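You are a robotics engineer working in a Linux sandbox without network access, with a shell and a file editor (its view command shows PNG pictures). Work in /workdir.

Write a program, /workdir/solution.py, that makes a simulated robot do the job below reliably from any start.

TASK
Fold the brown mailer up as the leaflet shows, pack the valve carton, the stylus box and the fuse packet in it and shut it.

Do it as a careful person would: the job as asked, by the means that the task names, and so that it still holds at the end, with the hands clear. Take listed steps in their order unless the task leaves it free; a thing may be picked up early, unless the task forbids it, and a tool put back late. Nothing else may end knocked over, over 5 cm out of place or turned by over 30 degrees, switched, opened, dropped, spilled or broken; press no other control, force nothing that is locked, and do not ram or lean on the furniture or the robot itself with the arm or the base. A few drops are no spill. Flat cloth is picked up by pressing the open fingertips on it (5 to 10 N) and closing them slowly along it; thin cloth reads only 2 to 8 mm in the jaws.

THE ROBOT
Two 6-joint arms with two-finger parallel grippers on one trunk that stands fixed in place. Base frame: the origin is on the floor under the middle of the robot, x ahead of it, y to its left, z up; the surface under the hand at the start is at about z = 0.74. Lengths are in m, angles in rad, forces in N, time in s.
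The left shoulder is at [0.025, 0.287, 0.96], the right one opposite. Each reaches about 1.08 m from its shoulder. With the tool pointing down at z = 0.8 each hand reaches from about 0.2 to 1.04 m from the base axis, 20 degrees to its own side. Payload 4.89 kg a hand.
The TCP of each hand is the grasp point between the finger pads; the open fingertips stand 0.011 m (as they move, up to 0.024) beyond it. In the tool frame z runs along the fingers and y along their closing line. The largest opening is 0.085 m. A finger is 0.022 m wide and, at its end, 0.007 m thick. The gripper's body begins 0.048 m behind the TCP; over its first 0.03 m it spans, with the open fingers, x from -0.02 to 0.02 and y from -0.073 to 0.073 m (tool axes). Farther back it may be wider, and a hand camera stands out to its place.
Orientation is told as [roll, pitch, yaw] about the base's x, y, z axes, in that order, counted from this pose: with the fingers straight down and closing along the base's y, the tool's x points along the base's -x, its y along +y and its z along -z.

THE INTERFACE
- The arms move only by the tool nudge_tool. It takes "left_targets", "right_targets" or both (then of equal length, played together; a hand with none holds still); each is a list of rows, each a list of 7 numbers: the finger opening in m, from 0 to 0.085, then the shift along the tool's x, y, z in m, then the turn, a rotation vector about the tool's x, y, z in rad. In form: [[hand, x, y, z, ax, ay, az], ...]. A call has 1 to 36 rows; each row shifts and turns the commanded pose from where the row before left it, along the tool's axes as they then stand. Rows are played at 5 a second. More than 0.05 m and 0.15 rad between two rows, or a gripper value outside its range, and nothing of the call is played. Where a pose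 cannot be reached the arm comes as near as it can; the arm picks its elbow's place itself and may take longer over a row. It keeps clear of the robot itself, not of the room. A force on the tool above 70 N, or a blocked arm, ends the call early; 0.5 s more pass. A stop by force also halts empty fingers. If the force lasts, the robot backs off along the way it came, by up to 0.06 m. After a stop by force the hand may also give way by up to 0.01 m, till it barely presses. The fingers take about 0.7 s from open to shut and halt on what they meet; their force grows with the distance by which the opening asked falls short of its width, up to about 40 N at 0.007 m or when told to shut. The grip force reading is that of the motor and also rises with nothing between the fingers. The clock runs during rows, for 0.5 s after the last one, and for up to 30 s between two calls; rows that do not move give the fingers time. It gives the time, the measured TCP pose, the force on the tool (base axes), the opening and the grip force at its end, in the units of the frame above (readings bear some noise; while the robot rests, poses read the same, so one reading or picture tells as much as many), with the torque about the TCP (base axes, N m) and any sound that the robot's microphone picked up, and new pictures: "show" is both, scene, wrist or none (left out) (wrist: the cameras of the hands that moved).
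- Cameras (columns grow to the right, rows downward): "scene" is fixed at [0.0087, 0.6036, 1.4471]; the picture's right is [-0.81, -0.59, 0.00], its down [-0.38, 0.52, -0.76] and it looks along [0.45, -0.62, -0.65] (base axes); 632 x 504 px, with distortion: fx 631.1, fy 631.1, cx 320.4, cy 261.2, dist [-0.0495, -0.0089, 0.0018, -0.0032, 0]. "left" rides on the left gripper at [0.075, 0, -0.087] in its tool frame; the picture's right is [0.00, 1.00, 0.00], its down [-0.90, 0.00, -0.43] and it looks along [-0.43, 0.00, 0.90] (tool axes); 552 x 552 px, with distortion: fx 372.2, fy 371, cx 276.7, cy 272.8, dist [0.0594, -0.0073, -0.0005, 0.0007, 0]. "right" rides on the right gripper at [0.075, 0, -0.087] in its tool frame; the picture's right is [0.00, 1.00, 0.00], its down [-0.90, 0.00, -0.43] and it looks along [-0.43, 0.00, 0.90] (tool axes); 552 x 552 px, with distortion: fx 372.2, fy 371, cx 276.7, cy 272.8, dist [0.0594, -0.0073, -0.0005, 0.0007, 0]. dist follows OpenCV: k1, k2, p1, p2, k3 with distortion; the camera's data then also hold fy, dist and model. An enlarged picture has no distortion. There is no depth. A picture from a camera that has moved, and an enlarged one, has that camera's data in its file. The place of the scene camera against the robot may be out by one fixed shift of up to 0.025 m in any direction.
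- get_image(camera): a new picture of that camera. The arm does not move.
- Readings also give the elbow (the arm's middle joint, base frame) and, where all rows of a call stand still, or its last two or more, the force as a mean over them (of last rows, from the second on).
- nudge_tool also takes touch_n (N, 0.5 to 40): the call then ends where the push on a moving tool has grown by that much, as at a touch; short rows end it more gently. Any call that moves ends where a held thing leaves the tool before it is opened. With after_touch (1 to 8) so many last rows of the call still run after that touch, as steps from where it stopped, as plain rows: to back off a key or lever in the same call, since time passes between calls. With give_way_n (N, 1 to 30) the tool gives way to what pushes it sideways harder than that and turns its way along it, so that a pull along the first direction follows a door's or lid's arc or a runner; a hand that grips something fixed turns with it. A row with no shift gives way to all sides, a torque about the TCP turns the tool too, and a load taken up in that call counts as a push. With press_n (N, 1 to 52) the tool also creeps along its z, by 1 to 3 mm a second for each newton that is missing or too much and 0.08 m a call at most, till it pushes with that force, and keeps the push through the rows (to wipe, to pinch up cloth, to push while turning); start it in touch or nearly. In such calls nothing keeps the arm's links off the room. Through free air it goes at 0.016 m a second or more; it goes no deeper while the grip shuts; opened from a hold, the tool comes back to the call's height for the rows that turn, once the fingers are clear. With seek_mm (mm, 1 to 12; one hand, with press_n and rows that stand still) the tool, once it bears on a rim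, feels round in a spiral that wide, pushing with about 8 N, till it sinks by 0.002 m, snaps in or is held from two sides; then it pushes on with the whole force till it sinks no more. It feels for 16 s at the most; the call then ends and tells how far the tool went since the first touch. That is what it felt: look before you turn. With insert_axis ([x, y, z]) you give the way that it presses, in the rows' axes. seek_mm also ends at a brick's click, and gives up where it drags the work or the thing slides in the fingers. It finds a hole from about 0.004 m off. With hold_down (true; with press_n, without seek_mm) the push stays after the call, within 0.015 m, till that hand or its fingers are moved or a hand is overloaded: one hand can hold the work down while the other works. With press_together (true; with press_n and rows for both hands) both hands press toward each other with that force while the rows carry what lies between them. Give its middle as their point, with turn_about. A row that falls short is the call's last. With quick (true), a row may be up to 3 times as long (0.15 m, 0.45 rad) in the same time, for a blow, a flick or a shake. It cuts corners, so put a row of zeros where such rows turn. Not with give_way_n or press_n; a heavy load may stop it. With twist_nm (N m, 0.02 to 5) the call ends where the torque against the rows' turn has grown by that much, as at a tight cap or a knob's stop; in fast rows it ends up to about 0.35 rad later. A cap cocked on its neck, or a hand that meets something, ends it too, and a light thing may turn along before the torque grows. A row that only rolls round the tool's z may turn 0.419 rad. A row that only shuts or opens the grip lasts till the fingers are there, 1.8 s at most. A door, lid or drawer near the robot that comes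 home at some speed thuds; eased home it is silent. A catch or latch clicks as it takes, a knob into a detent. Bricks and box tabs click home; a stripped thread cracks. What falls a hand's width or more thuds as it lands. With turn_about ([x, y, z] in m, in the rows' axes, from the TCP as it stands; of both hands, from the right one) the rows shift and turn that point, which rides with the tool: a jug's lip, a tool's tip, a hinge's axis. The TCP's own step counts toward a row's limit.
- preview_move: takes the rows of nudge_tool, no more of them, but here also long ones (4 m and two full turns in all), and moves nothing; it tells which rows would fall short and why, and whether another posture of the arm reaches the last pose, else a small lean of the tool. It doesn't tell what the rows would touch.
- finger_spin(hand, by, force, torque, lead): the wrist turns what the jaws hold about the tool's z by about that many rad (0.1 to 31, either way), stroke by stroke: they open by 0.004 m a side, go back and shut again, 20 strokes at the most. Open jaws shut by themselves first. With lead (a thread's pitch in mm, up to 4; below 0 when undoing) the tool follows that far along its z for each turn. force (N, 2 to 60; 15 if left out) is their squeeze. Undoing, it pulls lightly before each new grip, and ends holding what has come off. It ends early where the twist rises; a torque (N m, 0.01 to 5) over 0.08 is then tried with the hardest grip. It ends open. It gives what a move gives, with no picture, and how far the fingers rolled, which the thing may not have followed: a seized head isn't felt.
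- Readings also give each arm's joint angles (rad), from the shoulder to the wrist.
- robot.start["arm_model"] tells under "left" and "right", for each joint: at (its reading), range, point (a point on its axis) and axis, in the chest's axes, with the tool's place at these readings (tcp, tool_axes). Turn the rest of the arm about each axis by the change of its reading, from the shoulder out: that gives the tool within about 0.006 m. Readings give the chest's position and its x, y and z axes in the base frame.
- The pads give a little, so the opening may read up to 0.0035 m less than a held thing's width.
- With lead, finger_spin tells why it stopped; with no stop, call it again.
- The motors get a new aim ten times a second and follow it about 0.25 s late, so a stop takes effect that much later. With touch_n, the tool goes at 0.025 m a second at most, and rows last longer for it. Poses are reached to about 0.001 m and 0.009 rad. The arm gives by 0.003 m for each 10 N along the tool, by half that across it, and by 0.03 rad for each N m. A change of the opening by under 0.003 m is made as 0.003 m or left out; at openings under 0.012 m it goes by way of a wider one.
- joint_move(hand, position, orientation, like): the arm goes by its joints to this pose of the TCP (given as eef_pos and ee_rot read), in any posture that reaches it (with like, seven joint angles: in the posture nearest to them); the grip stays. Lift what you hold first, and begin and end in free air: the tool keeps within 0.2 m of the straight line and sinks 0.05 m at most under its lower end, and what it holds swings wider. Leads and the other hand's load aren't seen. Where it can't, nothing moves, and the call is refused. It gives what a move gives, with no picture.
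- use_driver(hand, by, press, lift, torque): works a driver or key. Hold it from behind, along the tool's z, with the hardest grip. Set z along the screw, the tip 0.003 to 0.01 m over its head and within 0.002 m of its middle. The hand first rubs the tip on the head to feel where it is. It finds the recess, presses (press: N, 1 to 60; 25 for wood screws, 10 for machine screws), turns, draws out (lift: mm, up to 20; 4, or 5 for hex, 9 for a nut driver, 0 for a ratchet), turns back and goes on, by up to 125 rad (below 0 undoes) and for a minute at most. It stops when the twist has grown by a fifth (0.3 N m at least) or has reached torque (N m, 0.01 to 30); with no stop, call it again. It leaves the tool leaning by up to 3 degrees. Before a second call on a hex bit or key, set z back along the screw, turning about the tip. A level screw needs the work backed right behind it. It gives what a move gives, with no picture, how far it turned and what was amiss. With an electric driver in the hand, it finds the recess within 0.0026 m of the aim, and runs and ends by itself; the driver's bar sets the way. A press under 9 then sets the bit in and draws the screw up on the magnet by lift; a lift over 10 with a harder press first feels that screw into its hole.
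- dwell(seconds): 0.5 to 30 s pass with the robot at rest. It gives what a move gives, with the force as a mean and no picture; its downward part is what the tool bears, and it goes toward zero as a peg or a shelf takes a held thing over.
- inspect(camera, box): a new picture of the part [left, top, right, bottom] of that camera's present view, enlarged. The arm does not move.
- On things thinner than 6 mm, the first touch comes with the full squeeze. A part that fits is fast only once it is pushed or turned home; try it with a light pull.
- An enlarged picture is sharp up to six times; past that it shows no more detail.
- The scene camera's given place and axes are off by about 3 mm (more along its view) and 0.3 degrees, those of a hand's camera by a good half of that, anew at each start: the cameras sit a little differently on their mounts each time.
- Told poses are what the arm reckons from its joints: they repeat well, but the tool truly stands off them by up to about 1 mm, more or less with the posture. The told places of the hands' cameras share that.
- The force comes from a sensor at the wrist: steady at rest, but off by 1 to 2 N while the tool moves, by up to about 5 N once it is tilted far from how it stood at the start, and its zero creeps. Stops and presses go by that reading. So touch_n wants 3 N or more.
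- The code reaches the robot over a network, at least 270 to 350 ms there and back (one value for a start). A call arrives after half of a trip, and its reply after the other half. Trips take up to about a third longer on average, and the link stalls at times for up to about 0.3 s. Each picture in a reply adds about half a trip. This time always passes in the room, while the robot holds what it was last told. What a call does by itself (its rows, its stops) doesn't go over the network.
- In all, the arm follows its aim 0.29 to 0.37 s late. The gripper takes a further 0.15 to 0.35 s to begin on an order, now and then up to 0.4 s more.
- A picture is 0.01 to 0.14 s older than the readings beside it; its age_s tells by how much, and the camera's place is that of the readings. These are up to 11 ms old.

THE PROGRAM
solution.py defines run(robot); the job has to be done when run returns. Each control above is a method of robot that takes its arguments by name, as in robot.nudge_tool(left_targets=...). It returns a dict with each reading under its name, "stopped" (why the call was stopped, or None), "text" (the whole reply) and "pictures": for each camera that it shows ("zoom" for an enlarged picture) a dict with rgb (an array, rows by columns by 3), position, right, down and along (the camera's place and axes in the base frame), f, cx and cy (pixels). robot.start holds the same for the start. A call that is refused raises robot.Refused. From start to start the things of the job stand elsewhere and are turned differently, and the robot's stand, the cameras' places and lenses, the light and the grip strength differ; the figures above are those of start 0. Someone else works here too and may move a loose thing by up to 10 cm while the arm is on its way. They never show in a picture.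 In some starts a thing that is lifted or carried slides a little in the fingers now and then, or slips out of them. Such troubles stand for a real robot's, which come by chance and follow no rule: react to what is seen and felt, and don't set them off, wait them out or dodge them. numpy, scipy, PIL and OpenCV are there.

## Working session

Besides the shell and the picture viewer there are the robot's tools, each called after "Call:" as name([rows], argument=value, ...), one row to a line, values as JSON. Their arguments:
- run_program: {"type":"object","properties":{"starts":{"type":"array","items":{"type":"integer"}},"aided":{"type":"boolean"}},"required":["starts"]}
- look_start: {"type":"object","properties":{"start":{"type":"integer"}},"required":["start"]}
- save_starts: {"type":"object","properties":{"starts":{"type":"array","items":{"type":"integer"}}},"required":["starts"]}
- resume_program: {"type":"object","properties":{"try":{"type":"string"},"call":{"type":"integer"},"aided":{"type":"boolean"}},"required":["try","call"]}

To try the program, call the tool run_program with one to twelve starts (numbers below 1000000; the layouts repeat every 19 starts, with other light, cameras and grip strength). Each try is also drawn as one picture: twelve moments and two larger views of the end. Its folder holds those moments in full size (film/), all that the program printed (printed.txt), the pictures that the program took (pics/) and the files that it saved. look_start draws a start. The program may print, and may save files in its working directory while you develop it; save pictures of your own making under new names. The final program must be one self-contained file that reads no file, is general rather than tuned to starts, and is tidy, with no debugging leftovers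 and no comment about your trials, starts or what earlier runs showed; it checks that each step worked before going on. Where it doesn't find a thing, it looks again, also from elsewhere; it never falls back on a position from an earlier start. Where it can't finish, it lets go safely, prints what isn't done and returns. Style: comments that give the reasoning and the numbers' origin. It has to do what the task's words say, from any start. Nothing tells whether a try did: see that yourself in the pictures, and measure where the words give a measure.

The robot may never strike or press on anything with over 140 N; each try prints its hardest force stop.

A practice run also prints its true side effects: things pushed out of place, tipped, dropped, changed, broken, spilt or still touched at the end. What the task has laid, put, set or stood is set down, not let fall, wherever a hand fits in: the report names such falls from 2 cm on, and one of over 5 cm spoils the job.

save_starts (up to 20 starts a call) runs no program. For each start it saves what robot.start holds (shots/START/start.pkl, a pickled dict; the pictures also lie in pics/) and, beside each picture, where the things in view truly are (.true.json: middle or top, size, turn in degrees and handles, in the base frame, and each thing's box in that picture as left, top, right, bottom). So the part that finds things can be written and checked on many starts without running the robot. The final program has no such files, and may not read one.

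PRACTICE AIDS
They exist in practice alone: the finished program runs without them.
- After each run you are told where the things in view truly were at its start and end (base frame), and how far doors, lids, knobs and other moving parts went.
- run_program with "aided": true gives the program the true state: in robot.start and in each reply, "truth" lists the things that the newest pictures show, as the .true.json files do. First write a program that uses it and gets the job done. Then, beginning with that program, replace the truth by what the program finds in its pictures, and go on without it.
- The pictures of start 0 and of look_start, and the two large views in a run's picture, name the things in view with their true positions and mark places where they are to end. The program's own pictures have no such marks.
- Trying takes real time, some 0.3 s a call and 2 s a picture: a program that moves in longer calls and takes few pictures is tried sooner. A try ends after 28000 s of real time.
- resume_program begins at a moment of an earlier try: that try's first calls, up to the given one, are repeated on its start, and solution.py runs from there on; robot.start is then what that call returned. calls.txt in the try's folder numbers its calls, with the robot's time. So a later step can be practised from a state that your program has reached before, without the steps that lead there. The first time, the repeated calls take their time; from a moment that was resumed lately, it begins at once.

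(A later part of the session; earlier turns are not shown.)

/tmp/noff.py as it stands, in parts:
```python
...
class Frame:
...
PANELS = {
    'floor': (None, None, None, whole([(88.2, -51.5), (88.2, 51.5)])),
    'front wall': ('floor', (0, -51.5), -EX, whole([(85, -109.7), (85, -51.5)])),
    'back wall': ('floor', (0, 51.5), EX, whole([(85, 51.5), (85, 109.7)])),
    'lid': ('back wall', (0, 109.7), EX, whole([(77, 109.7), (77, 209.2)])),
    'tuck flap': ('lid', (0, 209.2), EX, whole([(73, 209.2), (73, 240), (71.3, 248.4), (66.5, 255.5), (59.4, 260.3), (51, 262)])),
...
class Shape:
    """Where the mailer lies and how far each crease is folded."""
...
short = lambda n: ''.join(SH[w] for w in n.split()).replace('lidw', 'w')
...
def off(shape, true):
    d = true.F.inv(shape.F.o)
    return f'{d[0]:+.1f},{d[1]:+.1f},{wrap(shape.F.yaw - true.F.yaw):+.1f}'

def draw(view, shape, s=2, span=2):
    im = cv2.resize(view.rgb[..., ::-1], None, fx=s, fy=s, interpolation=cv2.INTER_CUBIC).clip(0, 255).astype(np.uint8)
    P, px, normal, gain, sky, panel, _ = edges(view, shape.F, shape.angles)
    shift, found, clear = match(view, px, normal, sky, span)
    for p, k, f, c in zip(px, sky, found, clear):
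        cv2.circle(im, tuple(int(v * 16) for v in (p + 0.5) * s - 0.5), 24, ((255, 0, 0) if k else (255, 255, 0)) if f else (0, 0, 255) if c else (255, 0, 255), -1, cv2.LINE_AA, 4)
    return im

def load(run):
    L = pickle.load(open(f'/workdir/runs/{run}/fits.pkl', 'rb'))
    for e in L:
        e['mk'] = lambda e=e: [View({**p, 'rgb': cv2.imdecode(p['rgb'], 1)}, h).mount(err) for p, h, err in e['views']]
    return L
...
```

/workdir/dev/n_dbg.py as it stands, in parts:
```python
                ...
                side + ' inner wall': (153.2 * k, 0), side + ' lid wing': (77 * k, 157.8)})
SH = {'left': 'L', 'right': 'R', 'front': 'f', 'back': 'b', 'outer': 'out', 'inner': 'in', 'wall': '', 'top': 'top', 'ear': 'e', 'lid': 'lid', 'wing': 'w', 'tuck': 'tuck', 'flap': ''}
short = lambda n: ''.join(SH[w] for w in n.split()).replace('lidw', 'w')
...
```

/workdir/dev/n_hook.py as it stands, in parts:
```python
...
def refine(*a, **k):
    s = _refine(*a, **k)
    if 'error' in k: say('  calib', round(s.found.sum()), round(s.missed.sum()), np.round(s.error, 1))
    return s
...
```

Call:
run_program(starts=[58,69,73,76,78,79,81,84], aided=true)

```text
start 58: the program ran to its end; ended at 1316 s after 374 calls; force stops 0; side effects: none; picture: runs/062_start58/film.png
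truly, at the start (base frame, m): brown mailer middle [0.532, -0.033, 0.741], turned 54.0 degrees; valve carton middle [0.517, 0.278, 0.752], turned -11.0 degrees; brown mailer inside top [0.528, -0.031, 0.743], turned 54.0 degrees; stylus box middle [0.543, -0.278, 0.749], turned -18.0 degrees; fuse packet middle [0.673, -0.171, 0.748], turned 22.0 degrees; brown mailer right inner wall middle [0.638, 0.114, 0.741], turned to -0.0 degrees (shut 90.0, open 0.0); brown mailer right back ear middle [0.531, 0.1, 0.741], turned to 0.0 degrees (shut 90.0, open 0.0); brown mailer right lid wing middle [0.46, 0.14, 0.741], turned to 0.0 degrees (shut 90.0, open 0.0); brown mailer right wall top middle [0.62, 0.088, 0.741], turned to -0.0 degrees (shut 90.0, open 0.0); brown mailer right outer wall middle [0.601, 0.062, 0.741], turned to -0.0 degrees (shut 90.0, open 0.0); brown mailer right front ear middle [0.659, 0.007, 0.741], turned to -0.0 degrees (shut 90.0, open 0.0); brown mailer back wall middle [0.466, 0.014, 0.741], turned to -0.0 degrees (shut 90.0, open 0.0); brown mailer lid middle [0.402, 0.061, 0.741], turned to -0.0 degrees (shut 90.0, open 0.0); brown mailer tuck flap middle [0.342, 0.105, 0.741], turned to -0.0 degrees (shut 90.0, open 0.0); brown mailer left front ear middle [0.533, -0.166, 0.741], turned to -0.0 degrees (shut 90.0, open 0.0); brown mailer front wall middle [0.596, -0.08, 0.741], turned to 0.0 degrees (shut 90.0, open 0.0)
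truly, at the end (base frame, m): brown mailer middle [0.484, 0.002, 0.741], turned -84.0 degrees; brown mailer left wall top middle [0.476, 0.087, 0.799], turned to 92.8 degrees (shut 90.0, open 0.0); brown mailer right wall top middle [0.493, -0.083, 0.799], turned to 94.0 degrees (shut 90.0, open 0.0); brown mailer left outer wall middle [0.476, 0.09, 0.771], turned to 89.5 degrees (shut 90.0, open 0.0); brown mailer left lid wing middle [0.478, 0.078, 0.776], turned to 92.1 degrees (shut 90.0, open 0.0); brown mailer right outer wall middle [0.493, -0.086, 0.771], turned to 89.5 degrees (shut 90.0, open 0.0); brown mailer right lid wing middle [0.493, -0.074, 0.776], turned to 91.7 degrees (shut 90.0, open 0.0); brown mailer right inner wall middle [0.492, -0.079, 0.771], turned to 85.2 degrees (shut 90.0, open 0.0); brown mailer lid middle [0.485, 0.002, 0.797], turned to 91.4 degrees (shut 90.0, open 0.0); brown mailer front wall middle [0.433, -0.003, 0.77], turned to 89.2 degrees (shut 90.0, open 0.0); brown mailer back wall middle [0.535, 0.007, 0.771], turned to 91.2 degrees (shut 90.0, open 0.0)
truly, parts that move: brown mailer right inner wall turns from 90 (shut) to 0 (open) degrees: -0 at the start, -0.1 to 109.1 on the way, 85.2 at the end; brown mailer right back ear turns from 90 (shut) to 0 (open) degrees: 0 at the start, -38 to 156.7 on the way, 89.5 at the end; brown mailer right lid wing turns from 90 (shut) to 0 (open) degrees: 0 at the start, 0 to 172 on the way, 91.7 at the end; brown mailer right wall top turns from 90 (shut) to 0 (open) degrees: -0 at the start, -0 to 98.4 on the way, 94 at the end; brown mailer right outer wall turns from 90 (shut) to 0 (open) degrees: -0 at the start, -0 to 90.5 on the way, 89.5 at the end; brown mailer right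 front ear turns from 90 (shut) to 0 (open) degrees: -0 at the start, -21.1 to 162.2 on the way, 89.4 at the end; brown mailer back wall turns from 90 (shut) to 0 (open) degrees: -0 at the start, -0 to 150.5 on the way, 91.2 at the end; brown mailer lid turns from 90 (shut) to 0 (open) degrees: -0 at the start, -9.5 to 91.4 on the way, 91.4 at the end
done 372

start 69: the program ran to its end; ended at 1253 s after 356 calls; force stops 0; side effects: none; picture: runs/062_start69/film.png
truly, at the start (base frame, m): brown mailer middle [0.411, -0.024, 0.741], turned -92.0 degrees; valve carton middle [0.623, 0.199, 0.752], turned 164.0 degrees; brown mailer inside top [0.415, -0.024, 0.743], turned -92.0 degrees; stylus box middle [0.527, -0.221, 0.749], turned -169.0 degrees; fuse packet middle [0.425, -0.3, 0.748], turned 42.0 degrees; mailer leaflet middle [0.827, 0.032, 0.873], turned -82.0 degrees; brown mailer left lid wing middle [0.575, 0.068, 0.741], turned to 0.0 degrees (shut 90.0, open 0.0); brown mailer left back ear middle [0.494, 0.08, 0.741], turned to 0.0 degrees (shut 90.0, open 0.0); brown mailer right inner wall middle [0.405, -0.205, 0.741], turned to -0.0 degrees (shut 90.0, open 0.0); brown mailer left inner wall middle [0.418, 0.157, 0.741], turned to -0.0 degrees (shut 90.0, open 0.0); brown mailer tuck flap middle [0.646, -0.033, 0.741], turned to -0.0 degrees (shut 90.0, open 0.0); brown mailer left wall top middle [0.417, 0.126, 0.741], turned to -0.0 degrees (shut 90.0, open 0.0); brown mailer lid middle [0.571, -0.03, 0.741], turned to -0.0 degrees (shut 90.0, open 0.0); brown mailer right wall top middle [0.406, -0.174, 0.741], turned to -0.0 degrees (shut 90.0, open 0.0); brown mailer left outer wall middle [0.416, 0.093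, 0.741], turned to -0.0 degrees (shut 90.0, open 0.0); brown mailer right back ear middle [0.486, -0.134, 0.741], turned to 0.0 degrees (shut 90.0, open 0.0)
truly, at the end (base frame, m): brown mailer middle [0.478, 0.002, 0.741], turned -87.0 degrees; brown mailer left wall top middle [0.474, 0.087, 0.799], turned to 94.1 degrees (shut 90.0, open 0.0); brown mailer right wall top middle [0.482, -0.083, 0.799], turned to 92.5 degrees (shut 90.0, open 0.0); brown mailer left outer wall middle [0.474, 0.091, 0.771], turned to 89.5 degrees (shut 90.0, open 0.0); brown mailer left lid wing middle [0.475, 0.079, 0.776], turned to 91.9 degrees (shut 90.0, open 0.0); brown mailer left inner wall middle [0.474, 0.084, 0.771], turned to 85.2 degrees (shut 90.0, open 0.0); brown mailer right outer wall middle [0.482, -0.086, 0.771], turned to 89.5 degrees (shut 90.0, open 0.0); brown mailer right lid wing middle [0.482, -0.074, 0.776], turned to 92.0 degrees (shut 90.0, open 0.0); brown mailer right inner wall middle [0.481, -0.079, 0.771], turned to 86.8 degrees (shut 90.0, open 0.0); brown mailer lid middle [0.478, 0.002, 0.797], turned to 91.4 degrees (shut 90.0, open 0.0); brown mailer front wall middle [0.426, 0.0, 0.77], turned to 89.2 degrees (shut 90.0, open 0.0); brown mailer back wall middle [0.529, 0.005, 0.771], turned to 91.2 degrees (shut 90.0, open 0.0)
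truly, parts that move: brown mailer left lid wing turns from 90 (shut) to 0 (open) degrees: 0 at the start, -1.5 to 172 on the way, 91.9 at the end; brown mailer left back ear turns from 90 (shut) to 0 (open) degrees: 0 at the start, -27.8 to 163.4 on the way, 89.5 at the end; brown mailer right inner wall turns from 90 (shut) to 0 (open) degrees: -0 at the start, -0 to 99.6 on the way, 86.8 at the end; brown mailer left inner wall turns from 90 (shut) to 0 (open) degrees: -0 at the start, -0 to 101.8 on the way, 85.2 at the end; brown mailer tuck flap turns from 90 (shut) to 0 (open) degrees: -0 at the start, -3.2 to 111 on the way, 88.2 at the end; brown mailer left wall top turns from 90 (shut) to 0 (open) degrees: -0 at the start, -1.2 to 99.4 on the way, 94.1 at the end; brown mailer lid turns from 90 (shut) to 0 (open) degrees: -0 at the start, -9.6 to 91.4 on the way, 91.4 at the end; brown mailer right wall top turns from 90 (shut) to 0 (open) degrees: -0 at the start, -0 to 98.4 on the way, 92.5 at the end
done 354

start 73: the program ran to its end; ended at 1269 s after 359 calls; force stops 1, the hardest at 70 N; side effects: none; picture: runs/062_start73/film.png
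truly, at the start (base frame, m): brown mailer middle [0.492, -0.049, 0.741], turned -97.0 degrees; valve carton middle [0.576, 0.289, 0.752], turned 174.0 degrees; brown mailer inside top [0.496, -0.05, 0.743], turned -97.0 degrees; stylus box middle [0.785, -0.185, 0.749], turned -177.0 degrees; fuse packet middle [0.621, -0.353, 0.748], turned 12.0 degrees; brown mailer right inner wall middle [0.471, -0.23, 0.741], turned to -0.0 degrees (shut 90.0, open 0.0); brown mailer right wall top middle [0.475, -0.198, 0.741], turned to -0.0 degrees (shut 90.0, open 0.0); brown mailer right outer wall middle [0.478, -0.166, 0.741], turned to -0.0 degrees (shut 90.0, open 0.0); brown mailer right back ear middle [0.558, -0.165, 0.741], turned to 0.0 degrees (shut 90.0, open 0.0); brown mailer right front ear middle [0.401, -0.147, 0.741], turned to -0.0 degrees (shut 90.0, open 0.0); brown mailer left inner wall middle [0.512, 0.131, 0.741], turned to -0.0 degrees (shut 90.0, open 0.0); brown mailer right lid wing middle [0.639, -0.165, 0.741], turned to 0.0 degrees (shut 90.0, open 0.0); brown mailer left wall top middle [0.509, 0.099, 0.741], turned to -0.0 degrees (shut 90.0, open 0.0); brown mailer left outer wall middle [0.505, 0.067, 0.741], turned to -0.0 degrees (shut 90.0, open 0.0); brown mailer left front ear middle [0.425, 0.066, 0.741], turned to -0.0 degrees (shut 90.0, open 0.0); brown mailer left back ear middle [0.582, 0.048, 0.741], turned to 0.0 degrees (shut 90.0, open 0.0)
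truly, at the end (base frame, m): brown mailer middle [0.568, 0.001, 0.741], turned -89.0 degrees; brown mailer left wall top middle [0.566, 0.087, 0.799], turned to 93.5 degrees (shut 90.0, open 0.0); brown mailer right wall top middle [0.57, -0.084, 0.799], turned to 91.7 degrees (shut 90.0, open 0.0); brown mailer left outer wall middle [0.566, 0.09, 0.771], turned to 89.5 degrees (shut 90.0, open 0.0); brown mailer left lid wing middle [0.567, 0.078, 0.776], turned to 92.1 degrees (shut 90.0, open 0.0); brown mailer right outer wall middle [0.57, -0.087, 0.771], turned to 89.5 degrees (shut 90.0, open 0.0); brown mailer right lid wing middle [0.571, -0.075, 0.776], turned to 91.5 degrees (shut 90.0, open 0.0); brown mailer right inner wall middle [0.57, -0.08, 0.771], turned to 87.6 degrees (shut 90.0, open 0.0); brown mailer lid middle [0.568, 0.001, 0.797], turned to 91.3 degrees (shut 90.0, open 0.0); brown mailer front wall middle [0.516, 0.0, 0.77], turned to 89.2 degrees (shut 90.0, open 0.0); brown mailer back wall middle [0.619, 0.003, 0.771], turned to 91.2 degrees (shut 90.0, open 0.0)
truly, parts that move: brown mailer right inner wall turns from 90 (shut) to 0 (open) degrees: -0 at the start, -0 to 109.6 on the way, 87.6 at the end; brown mailer right wall top turns from 90 (shut) to 0 (open) degrees: -0 at the start, -0 to 98.5 on the way, 91.7 at the end; brown mailer right outer wall turns from 90 (shut) to 0 (open) degrees: -0 at the start, -0 to 90.4 on the way, 89.5 at the end; brown mailer right back ear turns from 90 (shut) to 0 (open) degrees: 0 at the start, -27.8 to 158.4 on the way, 89.5 at the end; brown mailer right front ear turns from 90 (shut) to 0 (open) degrees: -0 at the start, -24 to 157.8 on the way, 89.4 at the end; brown mailer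 left inner wall turns from 90 (shut) to 0 (open) degrees: -0 at the start, -0 to 110 on the way, 85.8 at the end; brown mailer right lid wing turns from 90 (shut) to 0 (open) degrees: 0 at the start, 0 to 172 on the way, 91.5 at the end; brown mailer left wall top turns from 90 (shut) to 0 (open) degrees: -0 at the start, -1.2 to 98.4 on the way, 93.5 at the end
done 357

start 76: the program ran to its end; ended at 1232 s after 349 calls; force stops 0; side effects: none; picture: runs/062_start76/film.png
truly, at the start (base frame, m): brown mailer middle [0.408, -0.084, 0.741], turned -67.0 degrees; valve carton middle [0.557, 0.308, 0.752], turned 30.0 degrees; brown mailer inside top [0.412, -0.082, 0.743], turned -67.0 degrees; stylus box middle [0.65, -0.359, 0.749], turned 80.0 degrees; fuse packet middle [0.344, -0.342, 0.748], turned -169.0 degrees; brown mailer tuck flap middle [0.625, 0.007, 0.741], turned to -0.0 degrees (shut 90.0, open 0.0); brown mailer left lid wing middle [0.518, 0.068, 0.741], turned to 0.0 degrees (shut 90.0, open 0.0); brown mailer lid middle [0.555, -0.022, 0.741], turned to -0.0 degrees (shut 90.0, open 0.0); brown mailer left back ear middle [0.44, 0.046, 0.741], turned to 0.0 degrees (shut 90.0, open 0.0); brown mailer right lid wing middle [0.593, -0.113, 0.741], turned to 0.0 degrees (shut 90.0, open 0.0); brown mailer back wall middle [0.482, -0.053, 0.741], turned to -0.0 degrees (shut 90.0, open 0.0); brown mailer right inner wall middle [0.478, -0.251, 0.741], turned to -0.0 degrees (shut 90.0, open 0.0); mailer leaflet middle [0.842, -0.139, 0.873], turned -75.0 degrees; brown mailer right wall top middle [0.466, -0.222, 0.741], turned to -0.0 degrees (shut 90.0, open 0.0); brown mailer right back ear middle [0.522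, -0.152, 0.741], turned to 0.0 degrees (shut 90.0, open 0.0); brown mailer left outer wall middle [0.363, 0.025, 0.741], turned to -0.0 degrees (shut 90.0, open 0.0)
truly, at the end (base frame, m): brown mailer middle [0.475, 0.002, 0.741], turned -86.0 degrees; brown mailer left wall top middle [0.47, 0.087, 0.799], turned to 93.3 degrees (shut 90.0, open 0.0); brown mailer right wall top middle [0.48, -0.083, 0.799], turned to 92.8 degrees (shut 90.0, open 0.0); brown mailer left outer wall middle [0.469, 0.09, 0.771], turned to 89.5 degrees (shut 90.0, open 0.0); brown mailer left lid wing middle [0.471, 0.078, 0.776], turned to 91.5 degrees (shut 90.0, open 0.0); brown mailer left inner wall middle [0.47, 0.083, 0.771], turned to 86.0 degrees (shut 90.0, open 0.0); brown mailer right outer wall middle [0.48, -0.086, 0.771], turned to 89.5 degrees (shut 90.0, open 0.0); brown mailer right lid wing middle [0.481, -0.074, 0.776], turned to 91.7 degrees (shut 90.0, open 0.0); brown mailer right inner wall middle [0.48, -0.079, 0.771], turned to 86.5 degrees (shut 90.0, open 0.0); brown mailer lid middle [0.475, 0.002, 0.797], turned to 91.4 degrees (shut 90.0, open 0.0); brown mailer front wall middle [0.423, -0.001, 0.77], turned to 89.2 degrees (shut 90.0, open 0.0); brown mailer tuck flap middle [0.426, -0.001, 0.769], turned to 88.2 degrees (shut 90.0, open 0.0); brown mailer back wall middle [0.526, 0.005, 0.771], turned to 91.2 degrees (shut 90.0, open 0.0)
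truly, parts that move: brown mailer tuck flap turns from 90 (shut) to 0 (open) degrees: -0 at the start, -2.4 to 109.8 on the way, 88.2 at the end; brown mailer left lid wing turns from 90 (shut) to 0 (open) degrees: 0 at the start, -1.4 to 172 on the way, 91.5 at the end; brown mailer lid turns from 90 (shut) to 0 (open) degrees: -0 at the start, -9.5 to 91.4 on the way, 91.4 at the end; brown mailer left back ear turns from 90 (shut) to 0 (open) degrees: 0 at the start, -28.5 to 164.1 on the way, 89.5 at the end; brown mailer right lid wing turns from 90 (shut) to 0 (open) degrees: 0 at the start, 0 to 172 on the way, 91.7 at the end; brown mailer back wall turns from 90 (shut) to 0 (open) degrees: -0 at the start, -0 to 148.4 on the way, 91.2 at the end; brown mailer right inner wall turns from 90 (shut) to 0 (open) degrees: -0 at the start, -0 to 106.7 on the way, 86.5 at the end; brown mailer right wall top turns from 90 (shut) to 0 (open) degrees: -0 at the start, -0 to 98.5 on the way, 92.8 at the end
done 347

start 78: the program ran to its end; ended at 1197 s after 344 calls; force stops 0; side effects: none; picture: runs/062_start78/film.png
truly, at the start (base frame, m): brown mailer middle [0.479, -0.013, 0.741], turned -82.0 degrees; valve carton middle [0.555, 0.313, 0.752], turned 87.0 degrees; brown mailer inside top [0.483, -0.012, 0.743], turned -82.0 degrees; stylus box middle [0.491, -0.282, 0.749], turned 95.0 degrees; fuse packet middle [0.405, -0.304, 0.748], turned -67.0 degrees; mailer leaflet middle [0.87, 0.113, 0.873], turned -100.0 degrees; brown mailer right inner wall middle [0.506, -0.192, 0.741], turned to -0.0 degrees (shut 90.0, open 0.0); brown mailer left lid wing middle [0.623, 0.108, 0.741], turned to 0.0 degrees (shut 90.0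, open 0.0); brown mailer right wall top middle [0.502, -0.161, 0.741], turned to -0.0 degrees (shut 90.0, open 0.0); brown mailer left back ear middle [0.542, 0.105, 0.741], turned to 0.0 degrees (shut 90.0, open 0.0); brown mailer right outer wall middle [0.497, -0.129, 0.741], turned to -0.0 degrees (shut 90.0, open 0.0); brown mailer right back ear middle [0.573, -0.107, 0.741], turned to 0.0 degrees (shut 90.0, open 0.0); brown mailer tuck flap middle [0.711, 0.022, 0.741], turned to -0.0 degrees (shut 90.0, open 0.0); brown mailer lid middle [0.637, 0.011, 0.741], turned to -0.0 degrees (shut 90.0, open 0.0); brown mailer right front ear middle [0.417, -0.131, 0.741], turned to -0.0 degrees (shut 90.0, open 0.0); brown mailer right lid wing middle [0.652, -0.086, 0.741], turned to 0.0 degrees (shut 90.0, open 0.0)
truly, at the end (base frame, m): brown mailer middle [0.471, -0.003, 0.741], turned -86.0 degrees; brown mailer left wall top middle [0.466, 0.082, 0.799], turned to 91.2 degrees (shut 90.0, open 0.0); brown mailer right wall top middle [0.477, -0.088, 0.799], turned to 91.7 degrees (shut 90.0, open 0.0); brown mailer left outer wall middle [0.465, 0.086, 0.771], turned to 89.5 degrees (shut 90.0, open 0.0); brown mailer left lid wing middle [0.467, 0.074, 0.776], turned to 91.6 degrees (shut 90.0, open 0.0); brown mailer right outer wall middle [0.478, -0.091, 0.771], turned to 89.5 degrees (shut 90.0, open 0.0); brown mailer right lid wing middle [0.478, -0.079, 0.776], turned to 91.3 degrees (shut 90.0, open 0.0); brown mailer right inner wall middle [0.477, -0.084, 0.771], turned to 87.6 degrees (shut 90.0, open 0.0); brown mailer lid middle [0.472, -0.003, 0.797], turned to 91.4 degrees (shut 90.0, open 0.0); brown mailer front wall middle [0.42, -0.006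, 0.77], turned to 89.2 degrees (shut 90.0, open 0.0); brown mailer tuck flap middle [0.423, -0.006, 0.769], turned to 88.1 degrees (shut 90.0, open 0.0); brown mailer back wall middle [0.522, 0.001, 0.771], turned to 91.2 degrees (shut 90.0, open 0.0)
truly, parts that move: brown mailer right inner wall turns from 90 (shut) to 0 (open) degrees: -0 at the start, -0 to 109.7 on the way, 87.6 at the end; brown mailer left lid wing turns from 90 (shut) to 0 (open) degrees: 0 at the start, -1.5 to 172 on the way, 91.6 at the end; brown mailer right wall top turns from 90 (shut) to 0 (open) degrees: -0 at the start, -0 to 98.5 on the way, 91.7 at the end; brown mailer left back ear turns from 90 (shut) to 0 (open) degrees: 0 at the start, -33.4 to 161 on the way, 89.5 at the end; brown mailer right outer wall turns from 90 (shut) to 0 (open) degrees: -0 at the start, -0 to 90.4 on the way, 89.5 at the end; brown mailer right back ear turns from 90 (shut) to 0 (open) degrees: 0 at the start, -33.4 to 155.5 on the way, 89.5 at the end; brown mailer tuck flap turns from 90 (shut) to 0 (open) degrees: -0 at the start, -0 to 113.5 on the way, 88.1 at the end; brown mailer lid turns from 90 (shut) to 0 (open) degrees: -0 at the start, -9.2 to 91.4 on the way, 91.4 at the end
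done 342

start 79: the program ran to its end; ended at 1248 s after 351 calls; force stops 0; side effects: none; picture: runs/062_start79/film.png
truly, at the start (base frame, m): brown mailer middle [0.466, 0.004, 0.741], turned -76.0 degrees; valve carton middle [0.548, 0.248, 0.752], turned -52.0 degrees; brown mailer inside top [0.47, 0.005, 0.743], turned -76.0 degrees; stylus box middle [0.685, -0.328, 0.749], turned 125.0 degrees; fuse packet middle [0.509, -0.31, 0.748], turned -66.0 degrees; brown mailer left back ear middle [0.518, 0.127, 0.741], turned to 0.0 degrees (shut 90.0, open 0.0); brown mailer left lid wing middle [0.598, 0.137, 0.741], turned to 0.0 degrees (shut 90.0, open 0.0); brown mailer left outer wall middle [0.438, 0.118, 0.741], turned to -0.0 degrees (shut 90.0, open 0.0); brown mailer back wall middle [0.545, 0.023, 0.741], turned to -0.0 degrees (shut 90.0, open 0.0); brown mailer left wall top middle [0.431, 0.149, 0.741], turned to -0.0 degrees (shut 90.0, open 0.0); brown mailer lid middle [0.621, 0.041, 0.741], turned to -0.0 degrees (shut 90.0, open 0.0); brown mailer left inner wall middle [0.423, 0.18, 0.741], turned to -0.0 degrees (shut 90.0, open 0.0); brown mailer right inner wall middle [0.509, -0.172, 0.741], turned to -0.0 degrees (shut 90.0, open 0.0); brown mailer tuck flap middle [0.694, 0.059, 0.741], turned to -0.0 degrees (shut 90.0, open 0.0); brown mailer left front ear middle [0.364, 0.09, 0.741], turned to -0.0 degrees (shut 90.0, open 0.0); brown mailer right wall top middle [0.501, -0.142, 0.741], turned to -0.0 degrees (shut 90.0, open 0.0)
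truly, at the end (base frame, m): brown mailer middle [0.475, 0.001, 0.741], turned -87.0 degrees; brown mailer left wall top middle [0.47, 0.086, 0.799], turned to 93.3 degrees (shut 90.0, open 0.0); brown mailer right wall top middle [0.479, -0.084, 0.799], turned to 93.5 degrees (shut 90.0, open 0.0); brown mailer left outer wall middle [0.47, 0.089, 0.771], turned to 89.5 degrees (shut 90.0, open 0.0); brown mailer left lid wing middle [0.472, 0.077, 0.776], turned to 91.9 degrees (shut 90.0, open 0.0); brown mailer left inner wall middle [0.47, 0.082, 0.771], turned to 86.0 degrees (shut 90.0, open 0.0); brown mailer right outer wall middle [0.479, -0.087, 0.771], turned to 89.5 degrees (shut 90.0, open 0.0); brown mailer right lid wing middle [0.48, -0.075, 0.776], turned to 91.7 degrees (shut 90.0, open 0.0); brown mailer right inner wall middle [0.479, -0.08, 0.771], turned to 85.8 degrees (shut 90.0, open 0.0); brown mailer lid middle [0.475, 0.001, 0.797], turned to 91.4 degrees (shut 90.0, open 0.0); brown mailer front wall middle [0.423, -0.002, 0.77], turned to 89.2 degrees (shut 90.0, open 0.0); brown mailer tuck flap middle [0.426, -0.002, 0.769], turned to 88.1 degrees (shut 90.0, open 0.0); brown mailer back wall middle [0.525, 0.004, 0.771], turned to 91.2 degrees (shut 90.0, open 0.0)
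truly, parts that move: brown mailer left back ear turns from 90 (shut) to 0 (open) degrees: 0 at the start, -36.7 to 162.9 on the way, 89.5 at the end; brown mailer left lid wing turns from 90 (shut) to 0 (open) degrees: 0 at the start, -1.4 to 172 on the way, 91.9 at the end; brown mailer left outer wall turns from 90 (shut) to 0 (open) degrees: -0 at the start, -0.1 to 90.5 on the way, 89.5 at the end; brown mailer back wall turns from 90 (shut) to 0 (open) degrees: -0 at the start, -0 to 150.2 on the way, 91.2 at the end; brown mailer left wall top turns from 90 (shut) to 0 (open) degrees: -0 at the start, -1.1 to 98.1 on the way, 93.3 at the end; brown mailer lid turns from 90 (shut) to 0 (open) degrees: -0 at the start, -9.1 to 91.4 on the way, 91.4 at the end; brown mailer left inner wall turns from 90 (shut) to 0 (open) degrees: -0 at the start, -0 to 109.1 on the way, 86 at the end; brown mailer right inner wall turns from 90 (shut) to 0 (open) degrees: -0 at the start, -0 to 100.2 on the way, 85.8 at the end
done 349

start 81: the program ran to its end; ended at 921 s after 257 calls; force stops 1, the hardest at 70 N; side effects: none; picture: runs/062_start81/film.png
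truly, at the start (base frame, m): brown mailer middle [0.346, -0.015, 0.741], turned -84.0 degrees; valve carton middle [0.424, 0.218, 0.752], turned 57.0 degrees; brown mailer inside top [0.35, -0.015, 0.743], turned -84.0 degrees; fuse packet middle [0.45, -0.29, 0.748], turned -85.0 degrees; brown mailer left lid wing middle [0.495, 0.099, 0.741], turned to 0.0 degrees (shut 90.0, open 0.0); mailer leaflet middle [0.755, -0.018, 0.873], turned -80.0 degrees; brown mailer tuck flap middle [0.58, 0.009, 0.741], turned to -0.0 degrees (shut 90.0, open 0.0); brown mailer lid middle [0.505, 0.001, 0.741], turned to -0.0 degrees (shut 90.0, open 0.0); brown mailer left back ear middle [0.413, 0.1, 0.741], turned to 0.0 degrees (shut 90.0, open 0.0); brown mailer back wall middle [0.426, -0.007, 0.741], turned to -0.0 degrees (shut 90.0, open 0.0); brown mailer right lid wing middle [0.515, -0.096, 0.741], turned to 0.0 degrees (shut 90.0, open 0.0); brown mailer right inner wall middle [0.365, -0.196, 0.741], turned to -0.0 degrees (shut 90.0, open 0.0); brown mailer left outer wall middle [0.334, 0.101, 0.741], turned to -0.0 degrees (shut 90.0, open 0.0); brown mailer right back ear middle [0.436, -0.114, 0.741], turned to 0.0 degrees (shut 90.0, open 0.0); brown mailer left wall top middle [0.33, 0.134, 0.741], turned to -0.0 degrees (shut 90.0, open 0.0); brown mailer right wall top middle [0.362, -0.164, 0.741], turned to -0.0 degrees (shut 90.0, open 0.0)
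truly, at the end (base frame, m): brown mailer middle [0.471, 0.002, 0.741], turned -88.0 degrees; valve carton middle [0.423, 0.39, 0.752], turned 0.0 degrees; brown mailer inside top [0.475, 0.002, 0.743], turned -88.0 degrees; stylus box middle [0.395, -0.39, 0.749], turned 1.0 degrees; fuse packet middle [0.496, -0.39, 0.748], turned 0.0 degrees; brown mailer right lid wing middle [0.527, -0.094, 0.85], turned to 0.9 degrees (shut 90.0, open 0.0); brown mailer left lid wing middle [0.52, 0.102, 0.85], turned to 0.0 degrees (shut 90.0, open 0.0); brown mailer right wall top middle [0.475, -0.083, 0.799], turned to 93.2 degrees (shut 90.0, open 0.0); brown mailer tuck flap middle [0.524, 0.004, 0.925], turned to 0.2 degrees (shut 90.0, open 0.0); brown mailer left wall top middle [0.468, 0.087, 0.799], turned to 92.0 degrees (shut 90.0, open 0.0); brown mailer right outer wall middle [0.475, -0.087, 0.771], turned to 89.5 degrees (shut 90.0, open 0.0); brown mailer right front ear middle [0.445, -0.084, 0.769], turned to 89.4 degrees (shut 90.0, open 0.0); brown mailer right inner wall middle [0.475, -0.079, 0.771], turned to 86.1 degrees (shut 90.0, open 0.0); brown mailer left outer wall middle [0.468, 0.09, 0.771], turned to 89.5 degrees (shut 90.0, open 0.0); brown mailer left inner wall middle [0.468, 0.083, 0.771], turned to 87.2 degrees (shut 90.0, open 0.0); brown mailer lid middle [0.524, 0.004, 0.849], turned to 0.3 degrees (shut 90.0, open 0.0)
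truly, parts that move: brown mailer left lid wing turns from 90 (shut) to 0 (open) degrees: 0 at the start, 0 to 0 on the way, 0 at the end; brown mailer tuck flap turns from 90 (shut) to 0 (open) degrees: -0 at the start, -3 to 0.3 on the way, 0.2 at the end; brown mailer lid turns from 90 (shut) to 0 (open) degrees: -0 at the start, -0 to 11.3 on the way, 0.3 at the end; brown mailer left back ear turns from 90 (shut) to 0 (open) degrees: 0 at the start, -31.4 to 164 on the way, 89.4 at the end; brown mailer back wall turns from 90 (shut) to 0 (open) degrees: -0 at the start, -0 to 149 on the way, 89.4 at the end; brown mailer right lid wing turns from 90 (shut) to 0 (open) degrees: 0 at the start, 0 to 2.9 on the way, 0.9 at the end; brown mailer right inner wall turns from 90 (shut) to 0 (open) degrees: -0 at the start, -0 to 100.7 on the way, 86.1 at the end; brown mailer left outer wall turns from 90 (shut) to 0 (open) degrees: -0 at the start, -0.4 to 90.5 on the way, 89.5 at the end
Not done: 255 the mailer cannot be made out

start 84: the program ran to its end; ended at 1246 s after 356 calls; force stops 0; side effects: none; picture: runs/062_start84/film.png
truly, at the start (base frame, m): brown mailer middle [0.41, -0.042, 0.741], turned -118.0 degrees; valve carton middle [0.431, 0.241, 0.752], turned 107.0 degrees; brown mailer inside top [0.413, -0.044, 0.743], turned -118.0 degrees; stylus box middle [0.494, -0.285, 0.749], turned 174.0 degrees; brown mailer left back ear middle [0.53, 0.015, 0.741], turned to 0.0 degrees (shut 90.0, open 0.0); brown mailer left inner wall middle [0.496, 0.117, 0.741], turned to -0.0 degrees (shut 90.0, open 0.0); brown mailer left wall top middle [0.481, 0.089, 0.741], turned to -0.0 degrees (shut 90.0, open 0.0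); brown mailer left outer wall middle [0.466, 0.061, 0.741], turned to -0.0 degrees (shut 90.0, open 0.0); brown mailer left lid wing middle [0.597, -0.032, 0.741], turned to 0.0 degrees (shut 90.0, open 0.0); brown mailer right lid wing middle [0.504, -0.205, 0.741], turned to 0.0 degrees (shut 90.0, open 0.0); brown mailer left front ear middle [0.391, 0.09, 0.741], turned to -0.0 degrees (shut 90.0, open 0.0); brown mailer back wall middle [0.481, -0.081, 0.741], turned to -0.0 degrees (shut 90.0, open 0.0); brown mailer right back ear middle [0.429, -0.175, 0.741], turned to 0.0 degrees (shut 90.0, open 0.0); brown mailer lid middle [0.55, -0.118, 0.741], turned to -0.0 degrees (shut 90.0, open 0.0); brown mailer tuck flap middle [0.616, -0.154, 0.741], turned to -0.0 degrees (shut 90.0, open 0.0); mailer leaflet middle [0.782, -0.124, 0.873], turned -76.0 degrees
truly, at the end (base frame, m): brown mailer left wall top middle [0.472, 0.088, 0.799], turned to 92.3 degrees (shut 90.0, open 0.0); brown mailer right wall top middle [0.478, -0.082, 0.799], turned to 93.7 degrees (shut 90.0, open 0.0); brown mailer left outer wall middle [0.472, 0.092, 0.771], turned to 89.5 degrees (shut 90.0, open 0.0); brown mailer left lid wing middle [0.473, 0.08, 0.776], turned to 91.7 degrees (shut 90.0, open 0.0); brown mailer right outer wall middle [0.478, -0.085, 0.771], turned to 89.5 degrees (shut 90.0, open 0.0); brown mailer right lid wing middle [0.479, -0.073, 0.776], turned to 91.8 degrees (shut 90.0, open 0.0); brown mailer right inner wall middle [0.478, -0.078, 0.771], turned to 85.6 degrees (shut 90.0, open 0.0); brown mailer lid middle [0.475, 0.003, 0.797], turned to 91.5 degrees (shut 90.0, open 0.0); brown mailer front wall middle [0.423, 0.001, 0.77], turned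 to 89.3 degrees (shut 90.0, open 0.0); brown mailer tuck flap middle [0.426, 0.001, 0.769], turned to 88.1 degrees (shut 90.0, open 0.0); brown mailer back wall middle [0.526, 0.005, 0.771], turned to 91.1 degrees (shut 90.0, open 0.0); mailer leaflet middle [0.782, -0.124, 0.873], turned -76.0 degrees
truly, parts that move: brown mailer left back ear turns from 90 (shut) to 0 (open) degrees: 0 at the start, -35.8 to 163.7 on the way, 89.5 at the end; brown mailer left inner wall turns from 90 (shut) to 0 (open) degrees: -0 at the start, -0 to 110.5 on the way, 86.9 at the end; brown mailer left wall top turns from 90 (shut) to 0 (open) degrees: -0 at the start, -1.2 to 98.3 on the way, 92.3 at the end; brown mailer left outer wall turns from 90 (shut) to 0 (open) degrees: -0 at the start, -0.1 to 90.5 on the way, 89.5 at the end; brown mailer left lid wing turns from 90 (shut) to 0 (open) degrees: 0 at the start, -1.4 to 172 on the way, 91.7 at the end; brown mailer right lid wing turns from 90 (shut) to 0 (open) degrees: 0 at the start, 0 to 172 on the way, 91.8 at the end; brown mailer left front ear turns from 90 (shut) to 0 (open) degrees: -0 at the start, -23.3 to 162.3 on the way, 89.4 at the end; brown mailer back wall turns from 90 (shut) to 0 (open) degrees: -0 at the start, -0 to 150 on the way, 91.1 at the end
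done 354
```

```bash
cd /workdir; python dev/sum.py runs/062_start81; tail -22 runs/062_start81/log.txt; for s in 58 69 73 76 78 79 84; do python dev/sum.py runs/062_start$s | cut -c1-200 | grep -v '^|' ; done
```

```text
## runs/062_start81
   [3]   spot stylu (array([ 360., -332.]), 79, (52, 36, 18)) ([0.361, -0.328, 0.749], 78.0, 0)
   [10]   calib 1374 72 [ 0.1 -0.9  0.6  0.   0.1 -0.1]
   [17]   calib 1322 118 [ 0.6  0.8  1.5  0.   0.3 -0.1]
   [249] seat        r err -35.2,-2.3,-0.8 117/46 b=106(89) Rout=39(90) Rtop=44(93) Rin=78(86) moved -36,1,-1
   [253] -           r err +1.7,-2.4,+0.4 251/107 UNSOUND f=89(89) b=90(89) Rout=28(90) Rtop=42(93) Rin=107(86) moved 36,-0,1
   [254] -           r err +1.1,-2.5,+0.0 509/242 UNSOUND f=88 b=90 Rfe=84(89) Rbe=74(89) Rout=29(90) Rtop=46(93) Rin=81(86) moved 35
   [255] -           r err +1.6,-2.3,-179.6 410/364 UNSOUND f=68(89) b=89 lid=52(0) tuck=20(0) Lw=-30(0) Rtop=47(93) Rw=13(1) moved 3
   [255] -           r err +1.6,-2.3,-179.6 410/364 UNSOUND f=68(89) b=89 lid=52(0) tuck=20(0) Lw=-30(0) Rtop=47(93) Rw=13(1) moved 3
   [255] FAILED the mailer cannot be made out
|0 drag mv5,-1,2 |59 364 -5 -88 lift:b=27(27) mv-0,1,1 swin:b=67(68) bend:b=89(89) |95 drag mv1,-4,1 |104 461 -1 -89 pr8.3 pris:f=22(21) bend:f=88(87) mv-1,5,1 |137 fold:Rbe=93(90) fold:Rfe=92(89) fold:Lbe=98(95) fold:Lfe=97(93)/Lbe=99(95) |177 bend:b=90(89) bend:f=91(87) lift:Lout=34(37) click se60.8 seat:Lout=89(90) lift:Rout=34(36) click se60.3 seat:Rout=39(90) mv-36,1,-1 [253]MOVED36,-0,1 [254]MOVED35,-1,1 [255]MOVED36,-0,-179
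  err {'l': [-1.1, 0.3, -0.2], 'r': [1.9, -2.3, 0.3]} miss 0.89
[162] -           l err -1.2,+0.4,-0.2 170/48
[167] land        l err -1.1,-0.0,-0.2 169/48
[172] fold_ear    l err -1.1,+0.2,-0.3 194/47 Lbe=98(95)
[177] fold_ear    l err -1.3,+0.2,-0.2 224/48 f=76(78) Lfe=97(93) Lbe=99(95)
[177] == sides t=686 edge=220.0 wall=-640.0 [471.   4. -88.]
[182] bend_back   l err -1.1,+0.1,-0.3 258/12 b=90(89) Lfe=97(93) Lbe=99(95) Rw=-8(1)
[187] bend_front  l err -1.1,+0.5,-0.2 250/22 f=91(87) Lbe=100(95) Rw=-8(1)
[195] lift_side   l err -1.3,+0.8,-0.3 249/23 Lfe=97(93) Lbe=100(95) Lout=34(37) Rw=-8(1)
[206]   SOUND heard: click
[212]   seat 60.8 
[213] seat        l err -0.8,+1.1,-0.1 207/36 Lfe=97(89) Lbe=100(89) Lout=89(90) Ltop=94(92) Lin=94(87) Rw=-8(1)
[216] -           r err +1.9,-2.0,+0.2 352/29 moved 3,-4,0
[218] -           r err +1.7,-2.5,+0.2 252/22
[223] land        r err +1.8,-2.7,+0.4 221/25
[231] lift_side   r err +1.7,-2.4,+0.4 213/26 Rout=34(36)
[243]   SOUND heard: click
[248]   seat 60.3 
[249] seat        r err -35.2,-2.3,-0.8 117/46 b=106(89) Rout=39(90) Rtop=44(93) Rin=78(86) moved -36,1,-1
[253] -           r err +1.7,-2.4,+0.4 251/107 UNSOUND f=89(89) b=90(89) Rout=28(90) Rtop=42(93) Rin=107(86) moved 36,-0,1
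[254] -           r err +1.1,-2.5,+0.0 509/242 UNSOUND f=88 b=90 Rfe=84(89) Rbe=74(89) Rout=29(90) Rtop=46(93) Rin=81(86) moved 35,-1,1
[255] -           r err +1.6,-2.3,-179.6 410/364 UNSOUND f=68(89) b=89 lid=52(0) tuck=20(0) Lw=-30(0) Rtop=47(93) Rw=13(1) moved 36,-0,-179
[255] FAILED the mailer cannot be made out
## runs/062_start58
   [10]   calib 1293 150 [ 1.3 -0.1  1.7  0.1 -0.1 -0.1]
   [17]   calib 1226 119 [ 0.8  0.2  3.5 -0.  -0.2  0.1]
   [21]   JUMP valve [0.517, 0.278, 0.752] [0.494, 0.217, 0.752]
   [21]   spot valve None ([0.494, 0.217, 0.752], -14.0, 0)
   [372]   stands out 0 520 36
   [372]   lid steps [1, 1, 1, 1, 0, 0, 2, 4, 3, 4, 11, 32, 52] 91.4
   [372] DONE
  err {'l': [0.2, 1.0, 0.1], 'r': [-1.1, -2.1, 0.2]} miss 0.18
## runs/062_start69
   [10]   calib 1331 118 [ 1.3  0.9  2.2  0.  -0.  -0. ]
   [17]   calib 1313 119 [-1.6  0.  -2.1 -0.1  0.1 -0.1]
   [255]   JUMP valve [0.62, 0.39, 0.752] [0.657, 0.476, 0.752]
   [255]   spot valve None ([0.657, 0.476, 0.752], -178.0, 0)
   [354]   stands out 0 503 71
   [354]   lid steps [1, 1, 1, 1, 1, 0, 3, 4, 4, 6, 18, 39, 56] 91.4
   [354] DONE
  err {'l': [0.8, -0.4, -0.2], 'r': [0.6, 2.0, 0.1]} miss 0.39
## runs/062_start73
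   [10]   calib 1112 317 [ 0.7  0.2 -1.7  0.   0.  -0. ]
   [17]   calib 1201 251 [ 1.3 -1.9  2.2  0.   0.2 -0.1]
   [107] STOP stopped in row 6 (left hand): the force on the tool passed its limit at 70 N (the readings are from after the
   [107] STUCK preload stopped in row 6 (left hand): the force on the too
   [107] STUCK prise_front stopped in row 6 (left hand): the force on the too
   [357]   stands out 0 508 37
   [357]   lid steps [1, 1, 1, 1, 1, 0, 3, 5, 4, 7, 18, 39, 56] 91.3
   [357] DONE
  err {'l': [-0.5, -0.2, -0.1], 'r': [1.8, 1.9, -0.1]} miss 0.28
## runs/062_start76
   [10]   calib 1328 109 [-0.5  1.2  0.8  0.1  0.  -0.2]
   [17]   calib 1331 66 [-0.7 -0.1 -0.2  0.   0.1  0.1]
   [246] seat        r err +3.4,-0.0,+0.4 160/58 Lin=90(86) Rout=83(90) Rtop=94 Rin=96(87)
   [347]   stands out 0 531 28
   [347]   lid steps [1, 1, 1, 1, 1, 0, 2, 4, 3, 4, 14, 40, 65] 91.4
   [347] DONE
  err {'l': [-1.7, 0.2, -0.1], 'r': [2.2, 0.0, 0.1]} miss 0.36
## runs/062_start78
   [10]   calib 1333 136 [ 0.5 -0.2 -0.6  0.1 -0.1  0.1]
   [17]   calib 1285 157 [-0.8  0.1  2.6 -0.1 -0.   0. ]
   [342]   stands out 0 516 57
   [342]   lid steps [1, 1, 1, 1, 1, 0, 2, 4, 4, 6, 18, 37, 54] 91.4
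   [342] DONE
  err {'l': [-0.4, 0.3, -0.2], 'r': [1.8, -1.7, 0.1]} miss 0.36
## runs/062_start79
   [10]   calib 1344 115 [ 0.2  0.1  0.4  0.2  0.1 -0.1]
   [17]   calib 1302 148 [ 0.1 -0.3  3.9 -0.   0.1  0.1]
   [349]   stands out 0 487 85
   [349]   lid steps [1, 1, 1, 1, 0, 1, 4, 4, 4, 11, 27, 49, 61] 91.4
   [349] DONE
  err {'l': [0.2, 0.0, -0.2], 'r': [0.3, -2.4, 0.3]} miss 0.32
## runs/062_start84
   [10]   calib 1275 135 [-0.4  0.9  0.4  0.1  0.1 -0.1]
   [17]   calib 1299 105 [ 0.7  0.4  0.7 -0.1  0.   0.3]
   [277]   JUMP stylu [0.495, -0.39, 0.749] [0.481, -0.324, 0.749]
   [354]   stands out 0 497 56
   [354]   lid steps [1, 1, 1, 1, 0, 0, 4, 5, 4, 7, 24, 47, 63] 91.5
   [354] DONE
  err {'l': [0.5, -0.6, -0.1], 'r': [-0.3, -2.0, 0.2]} miss 0.4
```

```bash
cd /workdir; cat dev/noff.sh; dev/noff.sh <<'E'
L=load('062_start81')
e=[e for e in L if e['n']==249][0]
vs=e['mk']()
F,a=e['prior']
ims=[]
for g in e['guesses']:
    s=refine(vs,Shape(Frame(*F),{**a,**g}),e['slack'])
    print(g.values(),round(s.score,1),round(s.quality,2),s.found.sum(),s.missed.sum(),off(s,Shape(Frame(*e['true'][0]),{})),{short(n):round(s[n]) for n in e['slack']})
    print('    ',{short(n):(int(f),int(m)) for n,f,m in zip(PANELS,s.found,s.missed) if f+m})
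    ims.append(draw(vs[0],s,1.5))
cv2.imwrite('/tmp/a.png',np.hstack([ims[0],max(zip(ims[1:],range(4)),key=lambda t:t[1]==1)[0]]))
E
grep -h "^\[1[0-9][0-9]\].*STOP\|STOP" runs/062_start81/log.txt; grep -n "force" runs/062_start81/calls.txt | head -3; cat runs/062_start73/stop_107.txt | head -20; grep -E "^\[10[3-9]\]" runs/062_start73/trace.txt
```

```text
#!/bin/bash
cd /workdir; cat dev/n_geo.py dev/n_see.py dev/n_things.py dev/n_rig.py dev/n_moves.py dev/n_job.py dev/n_dbg.py dev/collmm.py - > /tmp/noff.py; python /tmp/noff.py
dict_values([90, 90, 90]) 14.4 2.09 192.0 92.0 +0.7,-2.5,+0.3 {'b': 90, 'lid': -2, 'tuck': 3, 'Lw': 0, 'Rbe': 92, 'Rw': 1, 'f': 90, 'Rfe': 91, 'Rout': 87, 'Rtop': 93, 'Rin': 94}
     {'f': (62, 2), 'b': (0, 1), 'lid': (12, 6), 'tuck': (31, 16), 'Lout': (7, 0), 'Ltop': (1, 1), 'Lw': (12, 12), 'Rfe': (4, 4), 'Rbe': (0, 5), 'Rout': (20, 5), 'Rtop': (8, 20), 'Rin': (9, 19), 'Rw': (26, 1)}
dict_values([40, 0, 0]) -42.8 1.37 184.0 134.0 +2.5,-2.5,+0.4 {'b': 89, 'lid': 0, 'tuck': 1, 'Lw': -2, 'Rbe': 91, 'Rw': 1, 'f': 89, 'Rfe': 91, 'Rout': 40, 'Rtop': 0, 'Rin': 0}
time_s: 392.7
left_eef_pos: [0.5316, 0.036, 0.7684]
left_ee_rot: [0.017, -0.656, -1.595]
left_ft_force: [-0.7, 3.4, 3.0]
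left_mean force: [-3.16, 2.9, 34.83]
left_moment: [-0.25, -0.02, 0.0]
left_width: 0.0
left_finger_force: 25.8
left_joint angles: [0.208, 0.635, 0.0, 2.089, 2.885, 0.93, -1.328]
left_elbow: [0.305, 0.361, 1.3021]
right_eef_pos: [0.431, 0.0203, 0.7645]
right_ee_rot: [0.091, -0.024, -0.021]
right_ft_force: [-0.7, 0.6, 0.1]
right_mean force: [-14.16, -0.29, 3.52]
right_moment: [-0.05, -0.07, 0.0]
right_width: 0.0
right_finger_force: 28.8
right_joint angles: [0.611, 0.545, 0.0, 2.005, 2.625, 1.511, 0.632]
right_elbow: [0.2371, -0.288, 1.323]
right joints allow a turn about the tool's z of: [2.269, -3.665]
[103] land r [156.0, -11.1, 357.3] F[-1 -1  0] w85 Lbe=-14 b=88 |+1.6,+1.6,+0.0
[104] prise_front r [111.3, -119.1, 174.2] F[0 0 0] w0 Lbe=-13 b=88 |+2.2,+1.6,-0.0
[105] prise_front r [-18.7, -126.8, 50.8] F[0 0 0] w0 Lbe=-13 b=88 |+2.2,+1.6,-0.0
[106] prise_front r [-18.9, -126.6, 24.8] F[0 0 1] w0 Lbe=-13 b=88 |+2.2,+1.5,+0.0
[107] prise_front r [-19.5, -119.6, 24.5] F[-1 -1  0] w0 Lbe=-13 b=87 |+2.4,-1.7,-0.1
[108] prise_front r [153.9, -10.3, 357.0] F[ 0 -2  0] w85 Lbe=-13 b=87 |+2.1,-4.5,-0.1
[109] prise_front r [153.8, -11.6, 357.0] F[-1 -1  0] w85 Lbe=-13 b=87 |+2.1,-4.5,-0.1Traceback (most recent call last):
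  File "/tmp/noff.py", line 1404, in <module>
    print('    ',{short(n):(int(f),int(m)) for n,f,m in zip(PANELS,s.found,s.missed) if f+m})
                  ~~~~~^^^
  File "/tmp/noff.py", line 1284, in <lambda>
    short = lambda n: ''.join(SH[w] for w in n.split()).replace('lidw', 'w')
                      ~~~~~~~^^^^^^^^^^^^^^^^^^^^^^^^^^
  File "/tmp/noff.py", line 1284, in <genexpr>
    short = lambda n: ''.join(SH[w] for w in n.split()).replace('lidw', 'w')
                              ~~^^^
KeyError: 'floor'
```

```bash
cd /workdir; sed -i "s/'tuck': 'tuck', 'flap': ''}/'tuck': 'tuck', 'flap': '', 'floor': 'floor'}/" dev/n_dbg.py; dev/noff.sh <<'E'
L=load('062_start81')
e=[e for e in L if e['n']==249][0]
vs=e['mk']()
F,a=e['prior']
ims=[]
for g in e['guesses']:
    s=refine(vs,Shape(Frame(*F),{**a,**g}),e['slack'])
    print(list(g.values()),round(s.score,1),round(s.quality,2),s.found.sum(),s.missed.sum(),off(s,Shape(Frame(*e['true'][0]),{})))
    ims.append(draw(vs[0],s,1.5))
s=refine(vs,Shape(Frame(*e['fit'][0]),e['fit'][1]),e['slack']); print(s.score)
cv2.imwrite('/tmp/a.png',np.hstack([ims[0],draw(vs[0],s,1.5)]))
E
```

```text
[90, 90, 90] 14.4 2.09 192.0 92.0 +0.7,-2.5,+0.3
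[40, 0, 0] -42.8 1.37 184.0 134.0 +2.5,-2.5,+0.4
[45, 50, 50] -72.0 1.16 176.0 152.0 +1.5,-2.6,+0.5
[45, 20, 70] -33.0 1.42 173.0 122.0 +0.6,-2.5,+0.2
[60, 60, 70] 19.4 2.58 178.0 69.0 +0.6,-2.5,+0.2
20.200000000000003
```

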